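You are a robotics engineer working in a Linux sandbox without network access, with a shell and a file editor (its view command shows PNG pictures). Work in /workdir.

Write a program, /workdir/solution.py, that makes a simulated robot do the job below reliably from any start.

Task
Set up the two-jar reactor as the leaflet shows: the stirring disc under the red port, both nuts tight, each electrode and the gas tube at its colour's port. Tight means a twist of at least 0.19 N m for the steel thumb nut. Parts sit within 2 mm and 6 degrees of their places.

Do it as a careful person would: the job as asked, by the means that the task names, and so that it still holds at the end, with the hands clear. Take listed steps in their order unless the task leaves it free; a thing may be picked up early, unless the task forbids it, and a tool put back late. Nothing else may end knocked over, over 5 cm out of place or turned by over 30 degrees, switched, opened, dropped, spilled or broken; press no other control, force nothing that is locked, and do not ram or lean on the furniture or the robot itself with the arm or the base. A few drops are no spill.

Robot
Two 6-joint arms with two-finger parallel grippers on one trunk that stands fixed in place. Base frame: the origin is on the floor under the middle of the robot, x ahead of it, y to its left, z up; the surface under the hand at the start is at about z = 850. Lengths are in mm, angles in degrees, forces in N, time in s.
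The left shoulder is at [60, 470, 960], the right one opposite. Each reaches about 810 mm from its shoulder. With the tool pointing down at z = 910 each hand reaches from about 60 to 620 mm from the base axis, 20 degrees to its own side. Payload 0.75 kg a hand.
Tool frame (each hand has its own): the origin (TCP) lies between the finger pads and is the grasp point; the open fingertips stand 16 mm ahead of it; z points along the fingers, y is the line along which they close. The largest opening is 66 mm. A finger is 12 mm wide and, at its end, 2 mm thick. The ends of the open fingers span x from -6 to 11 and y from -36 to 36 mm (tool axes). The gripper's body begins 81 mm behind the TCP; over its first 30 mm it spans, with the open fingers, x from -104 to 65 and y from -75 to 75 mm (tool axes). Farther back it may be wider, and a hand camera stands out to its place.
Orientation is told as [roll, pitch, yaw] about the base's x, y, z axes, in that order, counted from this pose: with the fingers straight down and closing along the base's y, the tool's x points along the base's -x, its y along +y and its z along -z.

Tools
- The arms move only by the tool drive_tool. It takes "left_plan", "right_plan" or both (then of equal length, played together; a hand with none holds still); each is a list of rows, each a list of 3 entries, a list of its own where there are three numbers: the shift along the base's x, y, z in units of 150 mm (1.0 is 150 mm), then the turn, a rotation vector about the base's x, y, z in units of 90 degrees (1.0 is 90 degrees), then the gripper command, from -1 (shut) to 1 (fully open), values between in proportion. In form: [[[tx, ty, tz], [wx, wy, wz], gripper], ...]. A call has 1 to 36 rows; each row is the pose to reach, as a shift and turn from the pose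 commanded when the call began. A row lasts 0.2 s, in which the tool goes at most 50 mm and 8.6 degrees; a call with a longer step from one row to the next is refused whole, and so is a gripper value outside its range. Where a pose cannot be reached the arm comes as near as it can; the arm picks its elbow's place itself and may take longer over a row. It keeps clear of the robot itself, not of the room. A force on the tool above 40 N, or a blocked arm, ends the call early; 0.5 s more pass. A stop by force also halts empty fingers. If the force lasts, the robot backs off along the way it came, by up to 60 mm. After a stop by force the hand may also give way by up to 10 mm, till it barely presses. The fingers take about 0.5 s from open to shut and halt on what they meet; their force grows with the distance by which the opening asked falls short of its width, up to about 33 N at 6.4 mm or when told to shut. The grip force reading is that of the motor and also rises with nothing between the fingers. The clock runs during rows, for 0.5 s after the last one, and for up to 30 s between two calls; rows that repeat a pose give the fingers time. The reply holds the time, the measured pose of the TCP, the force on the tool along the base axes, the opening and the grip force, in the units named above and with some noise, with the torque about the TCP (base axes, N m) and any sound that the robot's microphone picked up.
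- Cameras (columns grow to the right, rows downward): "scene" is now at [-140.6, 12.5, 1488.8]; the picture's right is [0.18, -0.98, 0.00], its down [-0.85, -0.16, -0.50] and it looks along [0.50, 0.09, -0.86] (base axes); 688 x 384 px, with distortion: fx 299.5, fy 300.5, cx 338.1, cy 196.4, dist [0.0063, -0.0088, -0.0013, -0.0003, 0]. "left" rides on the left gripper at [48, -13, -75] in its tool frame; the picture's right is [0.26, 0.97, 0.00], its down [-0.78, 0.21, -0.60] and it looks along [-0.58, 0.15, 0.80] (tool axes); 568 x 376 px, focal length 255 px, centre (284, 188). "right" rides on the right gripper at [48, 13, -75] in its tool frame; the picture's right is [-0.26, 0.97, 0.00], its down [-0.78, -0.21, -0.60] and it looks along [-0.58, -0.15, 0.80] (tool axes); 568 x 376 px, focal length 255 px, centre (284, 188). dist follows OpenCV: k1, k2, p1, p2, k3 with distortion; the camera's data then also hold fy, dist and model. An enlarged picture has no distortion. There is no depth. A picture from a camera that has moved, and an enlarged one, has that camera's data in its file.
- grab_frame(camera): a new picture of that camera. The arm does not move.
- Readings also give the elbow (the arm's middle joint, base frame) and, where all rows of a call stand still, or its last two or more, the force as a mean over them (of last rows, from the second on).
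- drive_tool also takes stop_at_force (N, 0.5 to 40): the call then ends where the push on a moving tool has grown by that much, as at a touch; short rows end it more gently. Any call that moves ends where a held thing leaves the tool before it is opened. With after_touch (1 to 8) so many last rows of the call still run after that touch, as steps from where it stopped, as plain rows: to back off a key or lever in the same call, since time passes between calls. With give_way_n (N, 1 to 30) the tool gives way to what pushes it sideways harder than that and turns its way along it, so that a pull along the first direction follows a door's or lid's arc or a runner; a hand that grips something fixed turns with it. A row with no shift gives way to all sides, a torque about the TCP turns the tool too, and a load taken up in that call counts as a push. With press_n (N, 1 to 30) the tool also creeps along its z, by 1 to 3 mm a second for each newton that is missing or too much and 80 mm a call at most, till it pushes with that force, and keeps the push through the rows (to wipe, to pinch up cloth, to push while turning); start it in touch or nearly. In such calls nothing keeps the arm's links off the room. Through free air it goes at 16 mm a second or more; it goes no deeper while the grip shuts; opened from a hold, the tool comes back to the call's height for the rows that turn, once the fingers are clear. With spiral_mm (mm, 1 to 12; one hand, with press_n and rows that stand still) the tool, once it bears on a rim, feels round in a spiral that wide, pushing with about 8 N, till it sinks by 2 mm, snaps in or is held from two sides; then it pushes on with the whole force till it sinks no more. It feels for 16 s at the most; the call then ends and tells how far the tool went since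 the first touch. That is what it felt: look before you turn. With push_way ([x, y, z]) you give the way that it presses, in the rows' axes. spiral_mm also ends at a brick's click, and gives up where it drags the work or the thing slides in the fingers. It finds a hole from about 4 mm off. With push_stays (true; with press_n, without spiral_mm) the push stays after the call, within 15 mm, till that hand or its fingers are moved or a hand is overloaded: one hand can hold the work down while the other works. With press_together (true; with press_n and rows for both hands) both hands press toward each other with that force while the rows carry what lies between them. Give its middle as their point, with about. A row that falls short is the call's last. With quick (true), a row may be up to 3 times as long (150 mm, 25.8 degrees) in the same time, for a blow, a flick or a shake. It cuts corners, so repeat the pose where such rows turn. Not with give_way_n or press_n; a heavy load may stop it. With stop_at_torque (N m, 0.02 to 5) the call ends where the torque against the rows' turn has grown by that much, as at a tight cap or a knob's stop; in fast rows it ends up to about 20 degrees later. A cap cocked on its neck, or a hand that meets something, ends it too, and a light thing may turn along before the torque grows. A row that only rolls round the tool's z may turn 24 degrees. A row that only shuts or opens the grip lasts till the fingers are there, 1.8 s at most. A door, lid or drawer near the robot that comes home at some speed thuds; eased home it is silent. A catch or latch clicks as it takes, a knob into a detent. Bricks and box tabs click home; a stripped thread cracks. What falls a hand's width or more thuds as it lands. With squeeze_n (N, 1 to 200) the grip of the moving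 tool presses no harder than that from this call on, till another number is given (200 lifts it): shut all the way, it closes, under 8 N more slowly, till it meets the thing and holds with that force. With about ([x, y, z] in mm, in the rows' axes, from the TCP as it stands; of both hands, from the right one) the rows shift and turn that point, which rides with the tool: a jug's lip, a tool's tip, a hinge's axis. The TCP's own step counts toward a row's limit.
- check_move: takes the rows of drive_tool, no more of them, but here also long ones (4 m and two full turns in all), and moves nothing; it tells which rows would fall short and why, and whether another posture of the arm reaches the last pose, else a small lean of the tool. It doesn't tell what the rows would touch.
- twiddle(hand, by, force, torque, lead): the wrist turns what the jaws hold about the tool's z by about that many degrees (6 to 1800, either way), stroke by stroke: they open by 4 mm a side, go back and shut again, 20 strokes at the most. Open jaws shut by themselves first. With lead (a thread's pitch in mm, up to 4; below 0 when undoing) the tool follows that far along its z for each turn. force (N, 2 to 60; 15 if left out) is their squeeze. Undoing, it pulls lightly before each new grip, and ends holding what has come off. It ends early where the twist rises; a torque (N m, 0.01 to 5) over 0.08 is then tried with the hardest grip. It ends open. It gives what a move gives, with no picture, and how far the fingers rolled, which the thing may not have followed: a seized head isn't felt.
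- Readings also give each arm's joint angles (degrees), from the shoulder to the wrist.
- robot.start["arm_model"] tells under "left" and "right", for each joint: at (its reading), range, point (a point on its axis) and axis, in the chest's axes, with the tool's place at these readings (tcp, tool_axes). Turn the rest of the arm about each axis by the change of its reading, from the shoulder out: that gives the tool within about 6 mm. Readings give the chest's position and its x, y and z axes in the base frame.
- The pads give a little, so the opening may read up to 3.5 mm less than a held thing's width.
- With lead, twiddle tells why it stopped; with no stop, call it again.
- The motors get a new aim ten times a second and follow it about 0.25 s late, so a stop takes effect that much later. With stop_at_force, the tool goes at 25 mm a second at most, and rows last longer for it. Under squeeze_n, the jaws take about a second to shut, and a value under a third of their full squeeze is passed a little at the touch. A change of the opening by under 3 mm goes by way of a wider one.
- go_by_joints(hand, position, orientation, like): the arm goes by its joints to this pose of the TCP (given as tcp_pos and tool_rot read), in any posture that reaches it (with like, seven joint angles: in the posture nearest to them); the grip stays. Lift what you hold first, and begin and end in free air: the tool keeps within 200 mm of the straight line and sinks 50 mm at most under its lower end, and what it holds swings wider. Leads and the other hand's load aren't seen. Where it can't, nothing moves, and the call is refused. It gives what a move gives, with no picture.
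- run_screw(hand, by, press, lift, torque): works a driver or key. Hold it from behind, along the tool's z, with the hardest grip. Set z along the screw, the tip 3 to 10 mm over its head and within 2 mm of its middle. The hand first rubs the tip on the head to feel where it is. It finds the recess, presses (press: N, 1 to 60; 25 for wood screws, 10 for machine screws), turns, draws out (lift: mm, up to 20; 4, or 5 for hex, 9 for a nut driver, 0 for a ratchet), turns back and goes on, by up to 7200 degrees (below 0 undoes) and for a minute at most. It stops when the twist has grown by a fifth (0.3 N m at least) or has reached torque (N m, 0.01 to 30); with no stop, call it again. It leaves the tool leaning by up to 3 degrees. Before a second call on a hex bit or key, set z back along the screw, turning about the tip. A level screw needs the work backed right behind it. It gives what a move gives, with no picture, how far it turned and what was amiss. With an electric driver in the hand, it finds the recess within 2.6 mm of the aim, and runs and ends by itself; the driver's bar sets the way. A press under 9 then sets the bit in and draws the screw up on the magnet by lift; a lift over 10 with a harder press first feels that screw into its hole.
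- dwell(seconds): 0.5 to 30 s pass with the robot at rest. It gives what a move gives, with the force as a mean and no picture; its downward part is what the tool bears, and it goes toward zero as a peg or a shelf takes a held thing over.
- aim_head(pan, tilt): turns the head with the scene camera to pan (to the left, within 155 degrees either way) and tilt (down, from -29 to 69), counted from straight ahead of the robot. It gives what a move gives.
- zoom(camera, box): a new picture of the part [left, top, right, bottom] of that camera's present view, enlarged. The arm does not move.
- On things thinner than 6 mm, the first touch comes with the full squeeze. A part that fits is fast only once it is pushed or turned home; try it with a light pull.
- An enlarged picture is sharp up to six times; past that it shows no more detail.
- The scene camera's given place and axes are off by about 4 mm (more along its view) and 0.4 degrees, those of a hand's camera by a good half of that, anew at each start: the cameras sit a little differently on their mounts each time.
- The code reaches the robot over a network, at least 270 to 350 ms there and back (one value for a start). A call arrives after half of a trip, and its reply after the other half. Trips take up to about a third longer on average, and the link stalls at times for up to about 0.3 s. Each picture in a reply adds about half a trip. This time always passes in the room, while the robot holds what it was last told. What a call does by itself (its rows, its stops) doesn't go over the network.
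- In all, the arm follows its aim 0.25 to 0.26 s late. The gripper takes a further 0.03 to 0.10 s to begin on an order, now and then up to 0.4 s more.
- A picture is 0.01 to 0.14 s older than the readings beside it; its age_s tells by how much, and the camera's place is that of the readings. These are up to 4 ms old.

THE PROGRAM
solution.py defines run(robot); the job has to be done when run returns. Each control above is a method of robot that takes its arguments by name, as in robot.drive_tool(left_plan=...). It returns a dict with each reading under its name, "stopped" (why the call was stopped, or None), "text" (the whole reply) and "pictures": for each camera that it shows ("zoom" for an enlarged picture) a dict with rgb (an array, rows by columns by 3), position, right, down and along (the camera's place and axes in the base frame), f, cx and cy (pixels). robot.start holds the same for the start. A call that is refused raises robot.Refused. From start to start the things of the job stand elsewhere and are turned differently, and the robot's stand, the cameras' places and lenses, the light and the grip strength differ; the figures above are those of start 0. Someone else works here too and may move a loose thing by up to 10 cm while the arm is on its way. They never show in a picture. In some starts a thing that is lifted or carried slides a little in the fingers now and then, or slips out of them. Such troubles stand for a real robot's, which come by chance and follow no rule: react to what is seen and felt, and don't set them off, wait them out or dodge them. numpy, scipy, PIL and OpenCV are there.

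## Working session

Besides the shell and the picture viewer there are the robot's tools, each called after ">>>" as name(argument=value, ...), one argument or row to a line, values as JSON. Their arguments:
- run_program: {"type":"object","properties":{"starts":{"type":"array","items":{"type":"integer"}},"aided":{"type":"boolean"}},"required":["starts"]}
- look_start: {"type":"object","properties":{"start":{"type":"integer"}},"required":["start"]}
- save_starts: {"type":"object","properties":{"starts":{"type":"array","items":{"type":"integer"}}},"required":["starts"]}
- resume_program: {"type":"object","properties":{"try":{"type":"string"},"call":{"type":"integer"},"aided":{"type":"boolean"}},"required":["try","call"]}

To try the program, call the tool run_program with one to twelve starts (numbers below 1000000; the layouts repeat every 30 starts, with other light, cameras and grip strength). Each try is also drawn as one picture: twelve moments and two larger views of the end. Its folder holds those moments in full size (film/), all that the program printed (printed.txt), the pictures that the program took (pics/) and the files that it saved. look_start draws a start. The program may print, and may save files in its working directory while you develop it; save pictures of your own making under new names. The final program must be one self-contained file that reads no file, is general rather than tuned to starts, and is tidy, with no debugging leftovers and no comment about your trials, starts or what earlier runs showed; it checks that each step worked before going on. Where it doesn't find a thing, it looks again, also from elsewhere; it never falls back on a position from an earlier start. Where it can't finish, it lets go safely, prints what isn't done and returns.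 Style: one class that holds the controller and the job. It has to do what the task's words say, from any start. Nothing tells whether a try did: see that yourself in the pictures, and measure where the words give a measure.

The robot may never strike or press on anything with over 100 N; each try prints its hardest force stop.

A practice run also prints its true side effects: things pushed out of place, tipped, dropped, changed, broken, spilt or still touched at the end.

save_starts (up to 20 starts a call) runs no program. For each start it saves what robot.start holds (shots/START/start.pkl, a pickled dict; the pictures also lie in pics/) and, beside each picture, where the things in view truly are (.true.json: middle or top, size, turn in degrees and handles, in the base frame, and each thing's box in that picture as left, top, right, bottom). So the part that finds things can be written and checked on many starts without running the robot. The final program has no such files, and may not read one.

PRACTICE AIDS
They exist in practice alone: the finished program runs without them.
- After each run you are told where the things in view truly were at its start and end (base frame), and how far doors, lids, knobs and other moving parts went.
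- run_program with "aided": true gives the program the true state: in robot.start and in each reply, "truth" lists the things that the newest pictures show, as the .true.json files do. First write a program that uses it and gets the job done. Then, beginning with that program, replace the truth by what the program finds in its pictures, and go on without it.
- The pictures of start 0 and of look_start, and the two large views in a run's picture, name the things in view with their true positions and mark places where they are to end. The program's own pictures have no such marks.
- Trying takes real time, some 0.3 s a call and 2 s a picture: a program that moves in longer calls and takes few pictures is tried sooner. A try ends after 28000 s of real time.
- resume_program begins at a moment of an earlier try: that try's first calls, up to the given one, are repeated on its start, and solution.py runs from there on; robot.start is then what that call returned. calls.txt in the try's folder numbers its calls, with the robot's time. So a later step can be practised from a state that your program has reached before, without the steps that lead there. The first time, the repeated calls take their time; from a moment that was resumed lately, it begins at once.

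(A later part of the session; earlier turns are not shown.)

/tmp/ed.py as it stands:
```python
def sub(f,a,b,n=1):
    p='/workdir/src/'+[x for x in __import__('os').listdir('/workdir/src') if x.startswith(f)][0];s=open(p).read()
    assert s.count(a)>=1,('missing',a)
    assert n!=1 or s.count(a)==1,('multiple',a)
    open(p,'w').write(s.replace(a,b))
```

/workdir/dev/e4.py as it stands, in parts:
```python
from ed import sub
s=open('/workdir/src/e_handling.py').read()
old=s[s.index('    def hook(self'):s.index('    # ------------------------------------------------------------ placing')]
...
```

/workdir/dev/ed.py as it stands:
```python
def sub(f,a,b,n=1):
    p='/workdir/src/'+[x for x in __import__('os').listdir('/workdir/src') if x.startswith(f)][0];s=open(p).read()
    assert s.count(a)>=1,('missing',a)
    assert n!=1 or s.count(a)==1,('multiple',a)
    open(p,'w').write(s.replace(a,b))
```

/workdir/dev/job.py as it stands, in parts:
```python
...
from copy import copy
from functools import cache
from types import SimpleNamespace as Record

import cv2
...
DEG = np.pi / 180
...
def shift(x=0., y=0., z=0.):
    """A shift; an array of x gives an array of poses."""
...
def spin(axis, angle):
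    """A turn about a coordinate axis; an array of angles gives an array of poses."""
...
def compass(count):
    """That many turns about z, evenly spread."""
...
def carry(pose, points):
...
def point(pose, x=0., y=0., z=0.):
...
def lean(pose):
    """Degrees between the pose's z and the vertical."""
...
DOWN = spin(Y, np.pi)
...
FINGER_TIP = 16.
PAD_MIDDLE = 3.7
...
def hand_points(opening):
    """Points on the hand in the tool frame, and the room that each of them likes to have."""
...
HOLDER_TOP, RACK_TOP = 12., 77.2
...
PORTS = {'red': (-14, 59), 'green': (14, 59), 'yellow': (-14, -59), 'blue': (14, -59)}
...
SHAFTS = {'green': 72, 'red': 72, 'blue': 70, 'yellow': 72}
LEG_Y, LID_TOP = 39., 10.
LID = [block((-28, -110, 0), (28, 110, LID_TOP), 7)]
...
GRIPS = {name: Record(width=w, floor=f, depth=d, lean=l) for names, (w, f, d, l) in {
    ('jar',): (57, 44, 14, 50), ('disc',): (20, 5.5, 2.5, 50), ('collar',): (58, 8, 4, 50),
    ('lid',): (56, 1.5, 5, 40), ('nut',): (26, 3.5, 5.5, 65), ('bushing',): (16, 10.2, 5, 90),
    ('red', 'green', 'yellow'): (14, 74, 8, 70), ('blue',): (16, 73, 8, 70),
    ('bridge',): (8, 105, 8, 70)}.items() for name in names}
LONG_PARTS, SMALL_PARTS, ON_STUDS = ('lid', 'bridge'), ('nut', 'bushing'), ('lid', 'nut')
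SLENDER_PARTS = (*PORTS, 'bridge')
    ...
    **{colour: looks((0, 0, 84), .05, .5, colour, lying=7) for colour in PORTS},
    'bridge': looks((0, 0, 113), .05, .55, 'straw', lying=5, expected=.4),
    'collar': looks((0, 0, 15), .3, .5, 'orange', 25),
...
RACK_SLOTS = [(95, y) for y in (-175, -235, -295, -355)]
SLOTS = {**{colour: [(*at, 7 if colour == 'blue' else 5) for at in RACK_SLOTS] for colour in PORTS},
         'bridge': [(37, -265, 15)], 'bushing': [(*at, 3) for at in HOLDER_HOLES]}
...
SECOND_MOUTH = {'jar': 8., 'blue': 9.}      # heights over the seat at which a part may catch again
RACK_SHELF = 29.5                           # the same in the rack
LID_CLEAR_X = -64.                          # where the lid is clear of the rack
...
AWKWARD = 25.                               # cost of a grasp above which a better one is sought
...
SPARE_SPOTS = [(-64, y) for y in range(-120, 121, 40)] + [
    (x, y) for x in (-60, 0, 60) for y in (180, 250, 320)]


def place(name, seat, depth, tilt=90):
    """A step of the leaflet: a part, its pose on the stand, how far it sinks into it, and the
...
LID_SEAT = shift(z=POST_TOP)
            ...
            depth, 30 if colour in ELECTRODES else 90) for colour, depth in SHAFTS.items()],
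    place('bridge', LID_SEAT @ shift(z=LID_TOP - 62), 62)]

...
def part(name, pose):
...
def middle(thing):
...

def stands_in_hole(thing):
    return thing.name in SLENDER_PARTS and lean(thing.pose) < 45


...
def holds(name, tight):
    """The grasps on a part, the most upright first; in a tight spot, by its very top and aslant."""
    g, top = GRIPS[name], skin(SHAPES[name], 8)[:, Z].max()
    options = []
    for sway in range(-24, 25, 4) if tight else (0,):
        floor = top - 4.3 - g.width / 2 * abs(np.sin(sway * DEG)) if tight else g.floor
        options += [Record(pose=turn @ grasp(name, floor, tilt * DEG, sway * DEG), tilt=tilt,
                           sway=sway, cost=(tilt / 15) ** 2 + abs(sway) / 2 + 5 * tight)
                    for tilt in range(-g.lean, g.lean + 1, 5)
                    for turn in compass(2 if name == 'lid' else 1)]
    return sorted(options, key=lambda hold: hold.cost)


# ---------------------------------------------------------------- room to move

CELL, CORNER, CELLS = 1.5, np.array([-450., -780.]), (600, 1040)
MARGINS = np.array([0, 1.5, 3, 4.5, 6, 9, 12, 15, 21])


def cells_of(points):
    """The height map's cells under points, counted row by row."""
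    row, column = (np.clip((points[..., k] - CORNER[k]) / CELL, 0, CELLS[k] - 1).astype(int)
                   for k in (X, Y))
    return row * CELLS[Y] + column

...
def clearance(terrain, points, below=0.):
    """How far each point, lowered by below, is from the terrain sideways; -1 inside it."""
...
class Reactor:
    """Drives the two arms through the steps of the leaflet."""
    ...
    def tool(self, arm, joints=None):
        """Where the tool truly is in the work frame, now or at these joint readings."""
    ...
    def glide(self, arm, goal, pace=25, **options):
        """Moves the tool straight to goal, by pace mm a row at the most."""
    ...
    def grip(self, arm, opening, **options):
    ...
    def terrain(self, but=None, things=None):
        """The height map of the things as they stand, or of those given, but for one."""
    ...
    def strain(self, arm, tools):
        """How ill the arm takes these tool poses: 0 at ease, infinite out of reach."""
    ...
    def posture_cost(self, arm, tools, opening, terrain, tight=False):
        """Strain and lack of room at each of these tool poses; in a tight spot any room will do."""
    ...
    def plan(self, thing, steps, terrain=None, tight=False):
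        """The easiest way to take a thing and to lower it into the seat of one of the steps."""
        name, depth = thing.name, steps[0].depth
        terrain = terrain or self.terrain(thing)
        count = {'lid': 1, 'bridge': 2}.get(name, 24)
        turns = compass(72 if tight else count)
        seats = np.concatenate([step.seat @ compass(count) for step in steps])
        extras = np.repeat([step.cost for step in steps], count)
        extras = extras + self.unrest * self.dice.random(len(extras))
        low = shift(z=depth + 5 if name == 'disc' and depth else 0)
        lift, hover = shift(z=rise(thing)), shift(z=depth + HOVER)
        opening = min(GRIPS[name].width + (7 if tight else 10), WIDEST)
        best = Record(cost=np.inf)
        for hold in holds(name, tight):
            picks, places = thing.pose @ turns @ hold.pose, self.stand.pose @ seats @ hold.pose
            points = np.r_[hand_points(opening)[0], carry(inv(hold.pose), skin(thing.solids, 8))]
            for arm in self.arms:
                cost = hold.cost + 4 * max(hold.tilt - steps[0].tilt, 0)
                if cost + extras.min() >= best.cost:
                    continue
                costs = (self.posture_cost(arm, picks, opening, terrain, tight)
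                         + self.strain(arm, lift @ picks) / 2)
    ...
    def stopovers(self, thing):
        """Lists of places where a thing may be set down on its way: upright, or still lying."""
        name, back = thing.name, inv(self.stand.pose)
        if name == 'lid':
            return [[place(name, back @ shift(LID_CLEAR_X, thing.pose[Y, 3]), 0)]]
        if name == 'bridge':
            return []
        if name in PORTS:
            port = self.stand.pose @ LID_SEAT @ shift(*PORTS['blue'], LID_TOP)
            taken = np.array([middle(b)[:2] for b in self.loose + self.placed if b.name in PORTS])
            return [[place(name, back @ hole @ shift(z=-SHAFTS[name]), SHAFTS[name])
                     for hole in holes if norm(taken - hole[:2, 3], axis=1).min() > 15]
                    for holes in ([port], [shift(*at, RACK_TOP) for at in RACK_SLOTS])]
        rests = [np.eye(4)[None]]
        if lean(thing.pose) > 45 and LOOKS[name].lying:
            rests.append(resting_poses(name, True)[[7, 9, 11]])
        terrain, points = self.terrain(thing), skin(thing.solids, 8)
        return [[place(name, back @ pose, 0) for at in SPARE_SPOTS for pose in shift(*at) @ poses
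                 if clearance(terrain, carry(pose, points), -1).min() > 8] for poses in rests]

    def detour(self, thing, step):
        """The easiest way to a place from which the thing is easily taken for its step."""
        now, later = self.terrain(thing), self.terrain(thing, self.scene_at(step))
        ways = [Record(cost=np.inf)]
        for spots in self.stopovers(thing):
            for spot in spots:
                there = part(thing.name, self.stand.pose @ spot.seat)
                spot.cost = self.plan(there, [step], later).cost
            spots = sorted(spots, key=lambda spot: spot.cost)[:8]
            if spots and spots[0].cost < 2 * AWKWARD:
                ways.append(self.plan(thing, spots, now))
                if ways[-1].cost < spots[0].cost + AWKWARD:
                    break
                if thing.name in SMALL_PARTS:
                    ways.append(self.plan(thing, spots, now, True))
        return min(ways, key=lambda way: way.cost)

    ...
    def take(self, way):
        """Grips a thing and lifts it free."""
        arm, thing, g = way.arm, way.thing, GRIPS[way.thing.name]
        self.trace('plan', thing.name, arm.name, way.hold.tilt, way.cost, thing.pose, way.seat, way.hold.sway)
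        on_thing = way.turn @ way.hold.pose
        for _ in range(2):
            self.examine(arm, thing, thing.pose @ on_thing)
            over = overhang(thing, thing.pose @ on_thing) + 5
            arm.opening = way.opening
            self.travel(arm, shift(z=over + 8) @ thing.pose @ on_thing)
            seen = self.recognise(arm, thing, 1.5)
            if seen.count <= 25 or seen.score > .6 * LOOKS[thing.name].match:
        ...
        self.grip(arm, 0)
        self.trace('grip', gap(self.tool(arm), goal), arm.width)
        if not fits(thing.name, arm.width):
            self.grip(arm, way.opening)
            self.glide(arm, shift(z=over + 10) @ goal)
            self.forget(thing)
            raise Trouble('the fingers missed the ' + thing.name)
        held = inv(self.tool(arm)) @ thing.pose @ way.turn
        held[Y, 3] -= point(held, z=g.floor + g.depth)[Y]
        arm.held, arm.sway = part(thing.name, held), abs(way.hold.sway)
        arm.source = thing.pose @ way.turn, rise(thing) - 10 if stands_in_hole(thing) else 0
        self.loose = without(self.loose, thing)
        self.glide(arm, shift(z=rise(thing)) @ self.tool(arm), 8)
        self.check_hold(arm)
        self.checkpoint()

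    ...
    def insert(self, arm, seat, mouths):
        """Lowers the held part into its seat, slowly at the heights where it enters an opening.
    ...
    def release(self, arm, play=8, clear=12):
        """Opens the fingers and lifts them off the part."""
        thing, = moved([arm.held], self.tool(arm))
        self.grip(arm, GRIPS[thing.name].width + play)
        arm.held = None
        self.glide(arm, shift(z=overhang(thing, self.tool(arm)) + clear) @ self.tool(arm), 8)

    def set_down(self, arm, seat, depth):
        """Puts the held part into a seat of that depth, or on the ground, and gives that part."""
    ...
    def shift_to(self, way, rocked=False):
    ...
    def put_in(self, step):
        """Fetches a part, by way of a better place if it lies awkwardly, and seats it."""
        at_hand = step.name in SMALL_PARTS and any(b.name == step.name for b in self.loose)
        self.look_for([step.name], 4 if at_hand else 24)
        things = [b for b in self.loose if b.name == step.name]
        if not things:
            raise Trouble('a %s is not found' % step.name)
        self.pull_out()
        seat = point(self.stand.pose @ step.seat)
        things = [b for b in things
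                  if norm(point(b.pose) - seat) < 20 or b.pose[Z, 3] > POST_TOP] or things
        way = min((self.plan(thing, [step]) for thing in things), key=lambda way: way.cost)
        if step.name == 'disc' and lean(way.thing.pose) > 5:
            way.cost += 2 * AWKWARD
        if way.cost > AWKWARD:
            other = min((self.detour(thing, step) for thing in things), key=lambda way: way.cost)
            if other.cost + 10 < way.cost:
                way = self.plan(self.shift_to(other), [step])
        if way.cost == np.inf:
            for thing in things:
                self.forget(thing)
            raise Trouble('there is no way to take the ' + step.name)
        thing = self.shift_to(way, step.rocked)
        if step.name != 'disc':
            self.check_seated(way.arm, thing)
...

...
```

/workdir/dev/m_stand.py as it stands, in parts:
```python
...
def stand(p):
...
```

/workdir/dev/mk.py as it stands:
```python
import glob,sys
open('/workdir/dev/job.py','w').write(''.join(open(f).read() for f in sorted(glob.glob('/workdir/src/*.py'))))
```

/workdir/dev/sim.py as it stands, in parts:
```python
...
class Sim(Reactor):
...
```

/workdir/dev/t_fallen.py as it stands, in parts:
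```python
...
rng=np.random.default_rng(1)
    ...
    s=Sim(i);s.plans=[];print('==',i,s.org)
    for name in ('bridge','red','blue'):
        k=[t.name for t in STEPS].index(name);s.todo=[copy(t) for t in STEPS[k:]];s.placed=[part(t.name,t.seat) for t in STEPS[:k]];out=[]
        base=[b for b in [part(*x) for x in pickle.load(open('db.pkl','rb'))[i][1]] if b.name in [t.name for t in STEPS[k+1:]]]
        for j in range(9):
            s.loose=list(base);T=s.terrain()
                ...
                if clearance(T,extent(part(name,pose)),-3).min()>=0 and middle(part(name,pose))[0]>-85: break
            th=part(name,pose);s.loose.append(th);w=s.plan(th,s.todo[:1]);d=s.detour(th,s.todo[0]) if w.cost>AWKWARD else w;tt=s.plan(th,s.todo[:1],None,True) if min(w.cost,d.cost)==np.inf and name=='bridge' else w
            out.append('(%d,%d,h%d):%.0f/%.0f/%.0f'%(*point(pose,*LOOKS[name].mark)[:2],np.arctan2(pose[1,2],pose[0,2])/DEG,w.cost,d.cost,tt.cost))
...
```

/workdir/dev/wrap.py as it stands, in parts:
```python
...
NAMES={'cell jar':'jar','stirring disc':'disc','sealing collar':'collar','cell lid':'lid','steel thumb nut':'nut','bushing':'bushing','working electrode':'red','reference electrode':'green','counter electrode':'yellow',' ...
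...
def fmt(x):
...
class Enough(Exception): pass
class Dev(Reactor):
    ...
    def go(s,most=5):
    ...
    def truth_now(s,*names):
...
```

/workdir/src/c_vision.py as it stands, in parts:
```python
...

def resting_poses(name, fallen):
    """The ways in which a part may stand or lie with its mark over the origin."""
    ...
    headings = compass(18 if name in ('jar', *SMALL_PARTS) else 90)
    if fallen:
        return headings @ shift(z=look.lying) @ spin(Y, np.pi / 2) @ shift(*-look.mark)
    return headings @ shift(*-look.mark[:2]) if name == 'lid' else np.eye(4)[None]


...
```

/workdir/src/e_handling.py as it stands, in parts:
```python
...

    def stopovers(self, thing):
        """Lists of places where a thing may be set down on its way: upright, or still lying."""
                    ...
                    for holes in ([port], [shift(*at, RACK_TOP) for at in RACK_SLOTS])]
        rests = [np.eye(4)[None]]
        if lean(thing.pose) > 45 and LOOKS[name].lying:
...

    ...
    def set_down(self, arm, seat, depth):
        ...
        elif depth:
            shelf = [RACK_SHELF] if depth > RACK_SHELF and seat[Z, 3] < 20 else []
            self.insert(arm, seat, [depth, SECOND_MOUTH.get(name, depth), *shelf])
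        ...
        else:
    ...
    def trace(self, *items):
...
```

```bash
cd /workdir/dev; cat > /tmp/e.py <<'E'
import sys;sys.path.insert(0,'/workdir/dev')
from ed import sub
sub('b','''    return sorted(options, key=lambda hold: hold.cost)
''','''    return sorted(options, key=lambda hold: hold.cost)


def side_holds(name):
    """The grasps across a fallen slender part: on its cap, or on a leg of the bridge."""
    bridge = name == 'bridge'
    spots = [(0, LEG_Y, 93), (0, LEG_Y, 40)] if bridge else [(0, 0, 82)]
    options = [Record(pose=(shift(*spot) @ spin(Z, roll * DEG) @ spin(Y, -way * tilt * DEG) @ DOWN
                            @ shift(-PAD_MIDDLE, 0, depth - FINGER_TIP)),
                      tilt=way * tilt, sway=0, cost=tilt / 10 + abs(roll) / 5 + 30 / depth - 6)
               for spot, roll, way, tilt, depth in product(
                   spots, (0, -20, 20) if bridge else (0,), (1, -1), range(20, 151, 10), (5, 3, 2))]
    return sorted(options, key=lambda hold: hold.cost)
''')
sub('b','''def stands_in_hole(thing):
''','''def fallen(thing):
    return thing.name in SLENDER_PARTS and lean(thing.pose) >= 45


def stands_in_hole(thing):
''')
sub('c','def resting_poses(name, fallen):','def resting_poses(name, lying):')
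sub('c','    if fallen:\n','    if lying:\n')
sub('a','from functools import cache\n','from functools import cache\nfrom itertools import product\n')
sub('b',"'straw', lying=5,","'straw', lying=6,")
sub('b','''    (x, y) for x in (-60, 0, 60) for y in (180, 250, 320)]
''','''    (x, y) for x in (-60, 0, 60) for y in (180, 250, 320)]
OPEN_SPOTS = [(-30, 200), (-30, 270), (-55, -200), (-55, -270)]
''')
sub('e','for hold in holds(name, tight):','for hold in side_holds(name) if fallen(thing) else holds(name, tight):')
sub('e',"turns = compass(72 if tight else count)","turns = compass(72 if tight and count > 2 else count)")
sub('e','''        if name == 'bridge':
            return []
        if name in PORTS:
''','''        laid_out = [[place(name, back @ shift(*at) @ pose, 0) for at in OPEN_SPOTS
                     for pose in resting_poses(name, True)[25:66:10]]] if fallen(thing) else []
        if name == 'bridge':
            return laid_out
        if name in PORTS:
''')
sub('e','''[shift(*at, RACK_TOP) for at in RACK_SLOTS])]
''','''[shift(*at, RACK_TOP) for at in RACK_SLOTS])] + laid_out
''')
sub('e','''                spot.cost = self.plan(there, [step], later).cost
''','''                goal = place(step.name, step.seat, step.depth) if fallen(there) else step
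                spot.cost = self.plan(there, [goal], later).cost
''')
sub('e','''                if thing.name in SMALL_PARTS:
                    ways.append''','''                if thing.name in SMALL_PARTS + SLENDER_PARTS:
                    ways.append''')
sub('e','''        arm, thing, g = way.arm, way.thing, GRIPS[way.thing.name]
''','''        arm, thing = way.arm, way.thing
''')
sub('e','''point(held, z=g.floor + g.depth)[Y]''','''point(held @ way.hold.pose, PAD_MIDDLE, 0, 10)[Y]''')
sub('e','''        arm.held = None
        self.glide(arm, shift(z=overhang''','''        arm.held = None
        if thing.name == 'bridge':
            self.glide(arm, self.tool(arm) @ shift(z=-25), 8)
        self.glide(arm, shift(z=overhang''')
sub('e','''        if way.cost > AWKWARD:
            other = min((self.detour(thing, step) for thing in things), key=lambda way: way.cost)
            if other.cost + 10 < way.cost:
                way = self.plan(self.shift_to(other), [step])
''','''        for _ in range(1 + fallen(things[0])):
            if way.cost > AWKWARD:
                other = min((self.detour(b, step) for b in things), key=lambda way: way.cost)
                if other.cost + 10 < way.cost:
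                    things = [self.shift_to(other)]
                    way = self.plan(things[0], [step])
        if way.cost == np.inf:
            way = self.plan(things[0], [step], tight=True)
''')
sub('e',"if step.name == 'disc' and lean(way.thing.pose) > 5:","if step.name == 'disc' and lean(things[0].pose) > 5:")
E
python3 /tmp/e.py; python3 mk.py; sed -i "s/ and name=='bridge' else w/ else w/; s/range(9)/range(7)/" t_fallen.py; time (python3 t_fallen.py 5 > o1.txt &  python3 t_fallen.py 1 > o2.txt; wait); cat o1.txt o2.txt
```

```text
== 5 [385.0  10.0 856.0]
bridge (-34,-83,h-31):inf/inf/12 (-37,-197,h-59):inf/inf/163 (-20,-161,h11):inf/inf/inf (-59,133,h-72):inf/inf/inf (64,123,h-64):inf/inf/inf (89,136,h-64):inf/inf/69 (-86,-98,h91):inf/inf/inf
red (-9,-191,h32):315/59/315 (-65,-85,h-100):48/22/48 (87,115,h0):24/24/24 (-56,-175,h75):27/18/27 (4,-127,h-168):inf/inf/inf (79,-104,h-64):inf/161/inf (-59,-78,h75):inf/31/inf
blue (85,127,h-51):inf/18/inf (60,149,h80):5/5/5 (-68,-47,h88):41/20/41 (68,126,h-48):inf/26/inf (73,-48,h72):inf/inf/inf (60,-88,h48):inf/inf/inf (-16,-141,h80):inf/188/inf
== 1 [435.0  60.0 856.0]
bridge (-34,-83,h-31):inf/inf/22 (-37,-197,h-59):inf/inf/160 (-20,-161,h11):inf/inf/inf (-59,133,h-72):inf/inf/inf (64,123,h-64):inf/inf/inf (89,136,h-64):inf/inf/74 (-86,-98,h91):inf/inf/inf
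red (-9,-191,h32):318/63/318 (-65,-85,h-100):53/22/53 (87,115,h0):31/34/31 (-56,-175,h75):27/20/27 (4,-127,h-168):inf/inf/inf (79,-104,h-64):inf/inf/inf (-59,-78,h75):inf/30/inf
blue (85,127,h-51):inf/28/inf (60,149,h80):4/4/4 (-68,-47,h88):46/21/46 (68,126,h-48):inf/25/inf (73,-48,h72):inf/inf/inf (60,-88,h48):inf/inf/inf (-16,-141,h80):inf/190/inf
real	3m24.025s
user	6m10.577s
sys	0m0.212s
```

```bash
cd /workdir/dev; cat > /tmp/a.py <<'E'
import sys;sys.path.insert(0,'/workdir/dev')
from sim import *
for i in (5,1):
  s=Sim(i);s.loose=[];s.placed=[part(t.name,t.seat) for t in STEPS[:-1]];T=s.terrain();seat=STEPS[-1].seat
  def show(tag,H):
    tools=seat@compass(2)@H;P=hand_points(14)[0];c=clearance(T,carry(tools,P))
    print(tag,[ (fmt(s.strain(a,tools)),fmt(s.posture_cost(a,tools,14,T))) for a in s.arms],fmt(c.min(1)),fmt(P[c.argmin(1)]))
  for tilt in (40,50,60,70,80,-50,-70):
    show(('leg',tilt),shift(0,LEG_Y,95)@spin(Y,-tilt*DEG)@DOWN@shift(-PAD_MIDDLE,0,3-FINGER_TIP))
  for sway in (50,60,70,80):
   for tilt in (-40,0,40):
    show(('bar',sway,tilt),shift(0,0,113)@spin(Z,np.pi/2)@spin(X,sway*DEG)@spin(Y,-tilt*DEG)@DOWN@shift(-PAD_MIDDLE,0,3-FINGER_TIP))
E
python3 /tmp/a.py
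```

```text
('leg', 40) [('[0.0 inf]', '[inf inf]'), ('[5.7 inf]', '[inf inf]')] [1.5 6.0] [11.9 15.9 1.0 10.6 13.2 7.0]
('leg', 50) [('[0.0 inf]', '[inf inf]'), ('[0.5 inf]', '[inf inf]')] [1.5 3.0] [7.2 15.9 1.0 11.2 14.6 4.0]
('leg', 60) [('[0.0 inf]', '[inf inf]'), ('[0.0 inf]', '[inf inf]')] [0.0 1.5] [7.5 17.3 -2.0 11.9 15.9 1.0]
('leg', 70) [('[0.1 inf]', '[inf inf]'), ('[0.0 inf]', '[inf inf]')] [1.5 1.5] [2.6 15.9 1.0 7.2 15.9 1.0]
('leg', 80) [('[0.5 inf]', '[inf inf]'), ('[0.2 inf]', '[inf inf]')] [-1.0 -1.0] [12.6 17.3 -2.0 34.2 11.2 -211.2]
('leg', -50) [('[inf 0.0]', '[inf inf]'), ('[inf 0.0]', '[inf inf]')] [1.5 1.5] [-6.8 15.9 1.0 -6.8 15.9 1.0]
('leg', -70) [('[inf 0.0]', '[inf inf]'), ('[inf 0.1]', '[inf inf]')] [0.0 0.0] [2.3 17.3 -2.0 2.3 17.3 -2.0]
('bar', 50, -40) [('[3.0 inf]', '[3.0 inf]'), ('[inf inf]', '[inf inf]')] [21.0 21.0] [-1.2 -7.0 16.0 -1.2 -7.0 16.0]
('bar', 50, 0) [('[inf 0.0]', '[inf 0.0]'), ('[inf inf]', '[inf inf]')] [21.0 21.0] [-1.2 -7.0 16.0 -1.2 -7.0 16.0]
('bar', 50, 40) [('[inf inf]', '[inf inf]'), ('[8.0 inf]', '[8.0 inf]')] [21.0 21.0] [-1.2 -7.0 16.0 -1.2 -7.0 16.0]
('bar', 60, -40) [('[6.9 inf]', '[6.9 inf]'), ('[inf 11.7]', '[inf 11.7]')] [21.0 21.0] [-1.2 -7.0 16.0 -1.2 -7.0 16.0]
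('bar', 60, 0) [('[inf 0.0]', '[inf 0.0]'), ('[inf inf]', '[inf inf]')] [21.0 21.0] [-1.2 -7.0 16.0 -1.2 -7.0 16.0]
('bar', 60, 40) [('[inf 11.9]', '[inf 11.9]'), ('[18.0 inf]', '[18.0 inf]')] [21.0 21.0] [-1.2 -7.0 16.0 -1.2 -7.0 16.0]
('bar', 70, -40) [('[12.3 inf]', '[12.3 inf]'), ('[inf 7.8]', '[inf 7.8]')] [15.0 15.0] [-16.0 -27.2 -24.0 -16.0 -27.2 -24.0]
('bar', 70, 0) [('[inf 0.0]', '[inf 0.0]'), ('[inf inf]', '[inf inf]')] [15.0 21.0] [0.0 -36.0 -235.0 -1.2 -7.0 16.0]
('bar', 70, 40) [('[inf 7.9]', '[inf 7.9]'), ('[31.1 inf]', '[31.1 inf]')] [21.0 21.0] [-1.2 -7.0 16.0 -1.2 -7.0 16.0]
('bar', 80, -40) [('[17.9 inf]', '[25.6 inf]'), ('[inf 5.9]', '[inf 13.6]')] [6.0 6.0] [-19.7 -31.7 -34.0 -19.7 -31.7 -34.0]
('bar', 80, 0) [('[inf 0.3]', '[inf 0.3]'), ('[inf 5.9]', '[inf 5.9]')] [-1.0 21.0] [0.0 -36.0 -223.1 -1.2 -7.0 16.0]
('bar', 80, 40) [('[inf 6.1]', '[inf 6.1]'), ('[inf inf]', '[inf inf]')] [15.0 12.0] [22.3 -31.7 -34.0 22.3 -31.7 -34.0]
('leg', 40) [('[0.0 inf]', '[inf inf]'), ('[inf inf]', '[inf inf]')] [1.5 6.0] [11.9 15.9 1.0 10.6 13.2 7.0]
('leg', 50) [('[0.0 inf]', '[inf inf]'), ('[inf inf]', '[inf inf]')] [1.5 3.0] [7.2 15.9 1.0 11.2 14.6 4.0]
('leg', 60) [('[0.0 inf]', '[inf inf]'), ('[inf inf]', '[inf inf]')] [0.0 1.5] [7.5 17.3 -2.0 11.9 15.9 1.0]
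('leg', 70) [('[0.2 inf]', '[inf inf]'), ('[inf inf]', '[inf inf]')] [1.5 1.5] [2.6 15.9 1.0 7.2 15.9 1.0]
('leg', 80) [('[0.8 inf]', '[inf inf]'), ('[22.0 inf]', '[inf inf]')] [-1.0 -1.0] [12.6 17.3 -2.0 34.2 11.2 -211.2]
('leg', -50) [('[inf 0.0]', '[inf inf]'), ('[inf 0.0]', '[inf inf]')] [1.5 1.5] [-6.8 15.9 1.0 -6.8 15.9 1.0]
('leg', -70) [('[inf 0.1]', '[inf inf]'), ('[inf 0.0]', '[inf inf]')] [0.0 0.0] [2.3 17.3 -2.0 2.3 17.3 -2.0]
('bar', 50, -40) [('[10.0 inf]', '[10.0 inf]'), ('[inf 18.4]', '[inf 18.4]')] [21.0 21.0] [-1.2 -7.0 16.0 -1.2 -7.0 16.0]
('bar', 50, 0) [('[inf 0.0]', '[inf 0.0]'), ('[inf 21.6]', '[inf 21.6]')] [21.0 21.0] [-1.2 -7.0 16.0 -1.2 -7.0 16.0]
('bar', 50, 40) [('[inf inf]', '[inf inf]'), ('[inf inf]', '[inf inf]')] [21.0 21.0] [-1.2 -7.0 16.0 -1.2 -7.0 16.0]
('bar', 60, -40) [('[22.8 inf]', '[22.8 inf]'), ('[inf inf]', '[inf inf]')] [21.0 21.0] [-1.2 -7.0 16.0 -1.2 -7.0 16.0]
('bar', 60, 0) [('[inf 0.0]', '[inf 0.0]'), ('[inf inf]', '[inf inf]')] [21.0 21.0] [-1.2 -7.0 16.0 -1.2 -7.0 16.0]
('bar', 60, 40) [('[inf inf]', '[inf inf]'), ('[inf inf]', '[inf inf]')] [21.0 21.0] [-1.2 -7.0 16.0 -1.2 -7.0 16.0]
('bar', 70, -40) [('[40.5 38.6]', '[40.5 38.6]'), ('[inf 10.0]', '[inf 10.0]')] [15.0 15.0] [-16.0 -27.2 -24.0 -16.0 -27.2 -24.0]
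('bar', 70, 0) [('[inf 0.1]', '[inf 0.1]'), ('[inf inf]', '[inf inf]')] [15.0 21.0] [0.0 -36.0 -235.0 -1.2 -7.0 16.0]
('bar', 70, 40) [('[inf 13.9]', '[inf 13.9]'), ('[inf inf]', '[inf inf]')] [21.0 21.0] [-1.2 -7.0 16.0 -1.2 -7.0 16.0]
('bar', 80, -40) [('[inf 23.6]', '[inf 31.2]'), ('[inf 7.3]', '[inf 15.0]')] [6.0 6.0] [-19.7 -31.7 -34.0 -19.7 -31.7 -34.0]
('bar', 80, 0) [('[inf 0.6]', '[inf 0.6]'), ('[inf inf]', '[inf inf]')] [-1.0 21.0] [0.0 -36.0 -223.1 -1.2 -7.0 16.0]
('bar', 80, 40) [('[inf 9.7]', '[inf 9.7]'), ('[inf inf]', '[inf inf]')] [15.0 12.0] [22.3 -31.7 -34.0 22.3 -31.7 -34.0]
```

```bash
cd /workdir/dev; cat > /tmp/a.py <<'E'
import sys;sys.path.insert(0,'/workdir/dev')
from sim import *
name=sys.argv[1]
for i in (5,1,25):
  s=Sim(i);s.loose=[];s.placed=[part(t.name,t.seat) for t in STEPS[:-1 if name=='bridge' else -4]];T=s.terrain()
  goals=[place(name,shift(37,-265,15),62)] if name=='bridge' else [place(name,LID_SEAT@shift(14,-59,10-72),72)]
  out=[]
  for x,y,h in ((-30,250,150),(-50,250,180),(0,290,100),(0,220,250),(-42,-330,270),(-42,-230,90),(-30,200,150)):
    th=part(name,shift(x,y)@spin(Z,h*DEG)@resting_poses(name,True)[0]);w=s.plan(th,goals,T);out.append('%s:%.0f%s'%((x,y,h),w.cost,'' if w.cost==np.inf else w.arm.name[0]+str(w.hold.tilt)))
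  print(name,s.org[:2],*out,flush=True)
E
time (python3 /tmp/a.py bridge & python3 /tmp/a.py red; wait)
```

```text
red [385.0  10.0] (-30, 250, 150):36l-70 (-50, 250, 180):7l50 (0, 290, 100):5l50 (0, 220, 250):33l-70 (-42, -330, 270):32r-40 (-42, -230, 90):36r-70 (-30, 200, 150):31l-40
red [435.0  60.0] (-30, 250, 150):36l-70 (-50, 250, 180):11l-40 (0, 290, 100):4l-40 (0, 220, 250):33l-70 (-42, -330, 270):33r70 (-42, -230, 90):35r-70 (-30, 200, 150):36l-70
red [335.0  10.0] (-30, 250, 150):24l60 (-50, 250, 180):7l50 (0, 290, 100):5l50 (0, 220, 250):33l-70 (-42, -330, 270):25r70 (-42, -230, 90):38r-70 (-30, 200, 150):17l60
bridge [385.0  10.0] (-30, 250, 150):inf (-50, 250, 180):inf (0, 290, 100):inf (0, 220, 250):inf (-42, -330, 270):11r-50 (-42, -230, 90):9r50 (-30, 200, 150):inf
bridge [435.0  60.0] (-30, 250, 150):inf (-50, 250, 180):inf (0, 290, 100):inf (0, 220, 250):inf (-42, -330, 270):9r-40 (-42, -230, 90):10r60 (-30, 200, 150):inf
bridge [335.0  10.0] (-30, 250, 150):inf (-50, 250, 180):inf (0, 290, 100):inf (0, 220, 250):inf (-42, -330, 270):15r-60 (-42, -230, 90):9r50 (-30, 200, 150):inf
real	0m15.610s
user	0m19.672s
sys	0m0.155s
```

```bash
cd /workdir/dev; cat > /tmp/e.py <<'E'
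import sys,re;sys.path.insert(0,'/workdir/dev')
from ed import sub
s=open('/workdir/src/e_handling.py').read()
a=s.index("        laid_out = [[place");b=s.index("        rests = [np.eye(4)[None]]")
sub('e',s[a:b],'''        if name in SLENDER_PARTS:
            flat = resting_poses(name, True)[0]
            laid_out = [place(name, back @ spot @ flat, 0) for spot in OPEN_SPOTS]
            return self.free_holes(name) + [laid_out] * fallen(thing)
''')
sub('e','''    def stopovers(self, thing):''','''    def free_holes(self, name):
        """The holes in the lid and those in the rack in which a slender part may wait."""
        back = inv(self.stand.pose)
        if name == 'bridge':
            return [[], [place(name, back @ shift(*SLOTS[name][0]), LEG_DEPTH)]]
        port = self.stand.pose @ LID_SEAT @ shift(*PORTS['blue'], LID_TOP)
        taken = [middle(b)[:2] for b in self.loose + self.placed if stands_in_hole(b)]
        return [[place(name, back @ hole @ shift(z=-SHAFTS[name]), SHAFTS[name])
                 for hole in holes if all(norm(spot - hole[:2, 3]) > 15 for spot in taken)]
                for holes in ([port], [shift(*at, RACK_TOP) for at in RACK_SLOTS])]

    def stopovers(self, thing):''')
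sub('e','''                goal = place(step.name, step.seat, step.depth) if fallen(there) else step
                spot.cost = self.plan(there, [goal], later).cost
''','''                goals = sum(self.free_holes(thing.name), []) if fallen(there) else [step]
                spot.cost = self.plan(there, goals, later).cost
''')
sub('b','''    return thing.name in SLENDER_PARTS and lean(thing.pose) >= 45''','''    return thing.name in SLENDER_PARTS and not stands_in_hole(thing)''')
sub('b','LEG_Y, LID_TOP = 39., 10.','LEG_Y, LEG_DEPTH, LID_TOP = 39., 62., 10.')
sub('b','shift(z=LID_TOP - 62), 62)','shift(z=LID_TOP - LEG_DEPTH), LEG_DEPTH)')
sub('b','RACK_SHELF = 29.5                           # the same in the rack','RACK_SHELF = 34.5                           # height at which it may catch again in the rack')
sub('e','shelf = [RACK_SHELF] if depth > RACK_SHELF and','shelf = [RACK_SHELF - seat[Z, 3]] if name in SLENDER_PARTS and')
sub('b','[(0, LEG_Y, 93), (0, LEG_Y, 40)]','[(0, LEG_Y, 85), (0, LEG_Y, 35)]')
sub('b','(0, -20, 20) if bridge else (0,), (1, -1), range(20, 151, 10), (5, 3, 2))','(0, -15, 15) if bridge else (0,), (1, -1), range(20, 151, 10), (4, 2.5))')
E
python3 /tmp/e.py; python3 mk.py
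cat > x_drop.py <<'E'
"""Practice of the recovery: the fingers are opened once in the carry of chosen parts."""
from wrap import *
job.ATTEMPTS=3
class Drop(Dev):
    names=('green','red','blue','yellow','bridge','bushing','nut','collar','disc')
    def __init__(s,robot):
        super().__init__(robot);s.rng=np.random.default_rng(int(os.getcwd().split('start')[-1]));s.left=set(s.names);s.armed=False;s.count={}
    def line_up(s,arm,seat,depth):
        n=arm.held.name;last=sum(t.name==n for t in s.todo)==1 and s.todo[0].name==n
        s.armed=n in s.left and last
        try: return super().line_up(arm,seat,depth)
        finally: s.armed=False
    def send(s,arm,path,*a,**k):
        if s.armed and arm.held:
            s.armed=False;s.left.discard(arm.held.name);super().send(arm,path[:max(1,int(len(path)*s.rng.uniform(.25,1.15)))])
            s.trace('DROP',arm.held.name,s.tool(arm)@arm.held.pose);print('drop',arm.held.name,fmt(point(s.tool(arm)@arm.held.pose)));s.grip(arm,GRIPS[arm.held.name].width+7);s.grip(arm,0);return 'dropped'
        return super().send(arm,path,*a,**k)
    def look_for(s,names,most=24): return super().look_for(names,most if s.unknown else min(most,6))
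    def scan(s,arm):
        v=super().scan(arm)
        if not s.unknown: s.trace('truth',[(t['name'],fmt(np.array(t['centre'])-s.org),t['tilt'],t['yaw']) for t in s.robot.now if NAMES.get(t['name'])==s.todo[0].name])
        return v
    def screw_on(s,nut):
        if sum(t.name=='nut' for t in s.todo)==2: super().screw_on(nut)
    def checkpoint(s): pass
    def let_go(s):
        if s.robot.t>3300: raise Enough()
        Reactor.let_go(s)
    def follow_board(s):
        super().follow_board();s.truth_now(s.todo[0].name);Dev.checkpoint(s)
    def persist(s,action,*a):
        try: return super().persist(action,*a)
        except Trouble:
            if action!=s.do_step or s.todo[0].name in('lid','jar'): raise
            n=s.todo.pop(0).name;print('SKIP',n);s.upset.discard(n);s.gone=getattr(s,'gone',set())|{n}
    def missing(s,name): return name not in getattr(s,'gone',()) and super().missing(name)
E
cat > ../solution.py <<'E'
import sys; sys.path.insert(0,'/workdir/dev')
from x_drop import *
def run(robot): Drop(robot).go()
E
sed -i "s/range(7)/range(5)/; s/('bridge','red','blue')/('bridge',)/" t_fallen.py; time (python3 t_fallen.py 5 > o1.txt &  python3 sim.py 1 2 > o2.txt; wait); cat o1.txt o2.txt
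```

```text
== 5 [385.0  10.0 856.0]
== 1 [435.0  60.0]
A nut is tightened with 0.40 N m.
A nut is tightened with 0.40 N m.
Traceback (most recent call last):
  File "/workdir/dev/t_fallen.py", line 15, in <module>
    th=part(name,pose);s.loose.append(th);w=s.plan(th,s.todo[:1]);d=s.detour(th,s.todo[0]) if w.cost>AWKWARD else w;tt=s.plan(th,s.todo[:1],None,True) if min(w.cost,d.cost)==np.inf else w
                                                                    ~~~~~~~~^^^^^^^^^^^^^^
  File "/workdir/dev/job.py", line 1703, in detour
    for spots in self.stopovers(thing):
                 ~~~~~~~~~~~~~~^^^^^^^
  File "/workdir/dev/job.py", line 1690, in stopovers
    laid_out = [place(name, back @ spot @ flat, 0) for spot in OPEN_SPOTS]
                            ~~~~~^~~~~~
ValueError: matmul: Input operand 1 has a mismatch in its core dimension 0, with gufunc signature (n?,k),(k,m?)->(n?,m?) (size 2 is different from 4)
Traceback (most recent call last):
  File "/workdir/dev/sim.py", line 81, in <module>
    try: s.work()
         ~~~~~~^^
  File "/workdir/dev/job.py", line 2349, in work
    self.persist(self.do_step)
    ~~~~~~~~~~~~^^^^^^^^^^^^^^
  File "/workdir/dev/job.py", line 2324, in persist
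    return action(*arguments)
  File "/workdir/dev/job.py", line 2280, in do_step
    self.put_in(step)
    ~~~~~~~~~~~^^^^^^
  File "/workdir/dev/job.py", line 2251, in put_in
    other = min((self.detour(b, step) for b in things), key=lambda way: way.cost)
  File "/workdir/dev/job.py", line 2251, in <genexpr>
    other = min((self.detour(b, step) for b in things), key=lambda way: way.cost)
                 ~~~~~~~~~~~^^^^^^^^^
  File "/workdir/dev/job.py", line 1703, in detour
    for spots in self.stopovers(thing):
                 ~~~~~~~~~~~~~~^^^^^^^
  File "/workdir/dev/job.py", line 1690, in stopovers
    laid_out = [place(name, back @ spot @ flat, 0) for spot in OPEN_SPOTS]
                            ~~~~~^~~~~~
ValueError: matmul: Input operand 1 has a mismatch in its core dimension 0, with gufunc signature (n?,k),(k,m?)->(n?,m?) (size 2 is different from 4)

real	0m12.982s
user	0m13.364s
sys	0m0.379s
```

```bash
cd /workdir/dev; cat > /tmp/e.py <<'E'
import sys,re;sys.path.insert(0,'/workdir/dev')
from ed import sub
sub('b','''OPEN_SPOTS = [(-30, 200), (-30, 270), (-55, -200), (-55, -270)]
''','''
# Places and headings in the open at which a fallen slender part may be laid out.
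OPEN_SPOTS = [shift(x, y) @ spin(Z, heading * DEG) for x, y, heading in (
    (0, 290, 100), (-50, 250, 180), (-42, -330, -90), (-42, -230, 90))]
''')
E
python3 /tmp/e.py; python3 mk.py; time (python3 t_fallen.py 5 > o1.txt &  python3 sim.py 1 2 > o2.txt; wait); cat o1.txt o2.txt
```

```text
== 5 [385.0  10.0 856.0]
bridge (-34,-83,h-31):inf/21/inf (-37,-197,h-59):inf/18/inf (-20,-161,h11):inf/21/inf (-59,133,h-72):inf/46/inf (64,123,h-64):inf/inf/inf
== 1 [435.0  60.0]
A nut is tightened with 0.40 N m.
A nut is tightened with 0.40 N m.
All steps of the leaflet are done.
pull3[-55.3 -324.3 28.1 180.0 25.0 170.0] pull2[-58.8 -208.2 28.0 180.0 25.0 180.0] bus:l25/5 nut:l50/20 jar:l20/1 jar:l0/0 dis:l0/0 col:l20/1 col:l0/0 lid:r-40/8 nut:l-10/1 nut:r15/1 screw6 bus:l5/0 bus:l10/0 bus:l20/2 gre:r35/13 gre:l-35/7 red:r-60/17 blu:r35/5 yel:r30/4 bri:r-55/14 | calls 626 pics 169 t 1231 cpu 16
== 2 [385.0  10.0]
A nut is tightened with 0.40 N m.
A nut is tightened with 0.40 N m.
All steps of the leaflet are done.
pull4[-28.9 -361.7 28.1 180.0 25.0 150.0] pull3[-36.1 -249.9 27.7 180.0 25.0 170.0] nut:r5/24 bus:r10/5 jar:l20/2 jar:l0/0 dis:l0/0 dis:l0/0 col:l25/2 col:l0/0 lid:r-20/4 nut:l-5/0 nut:r15/1 bus:l5/0 bus:l10/0 bus:r15/14 gre:r-40/20 red:r-40/8 blu:r20/1 yel:r15/1 bri:r35/6 | calls 615 pics 168 t 1215 cpu 14
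real	0m32.113s
user	0m45.529s
sys	0m0.526s
```

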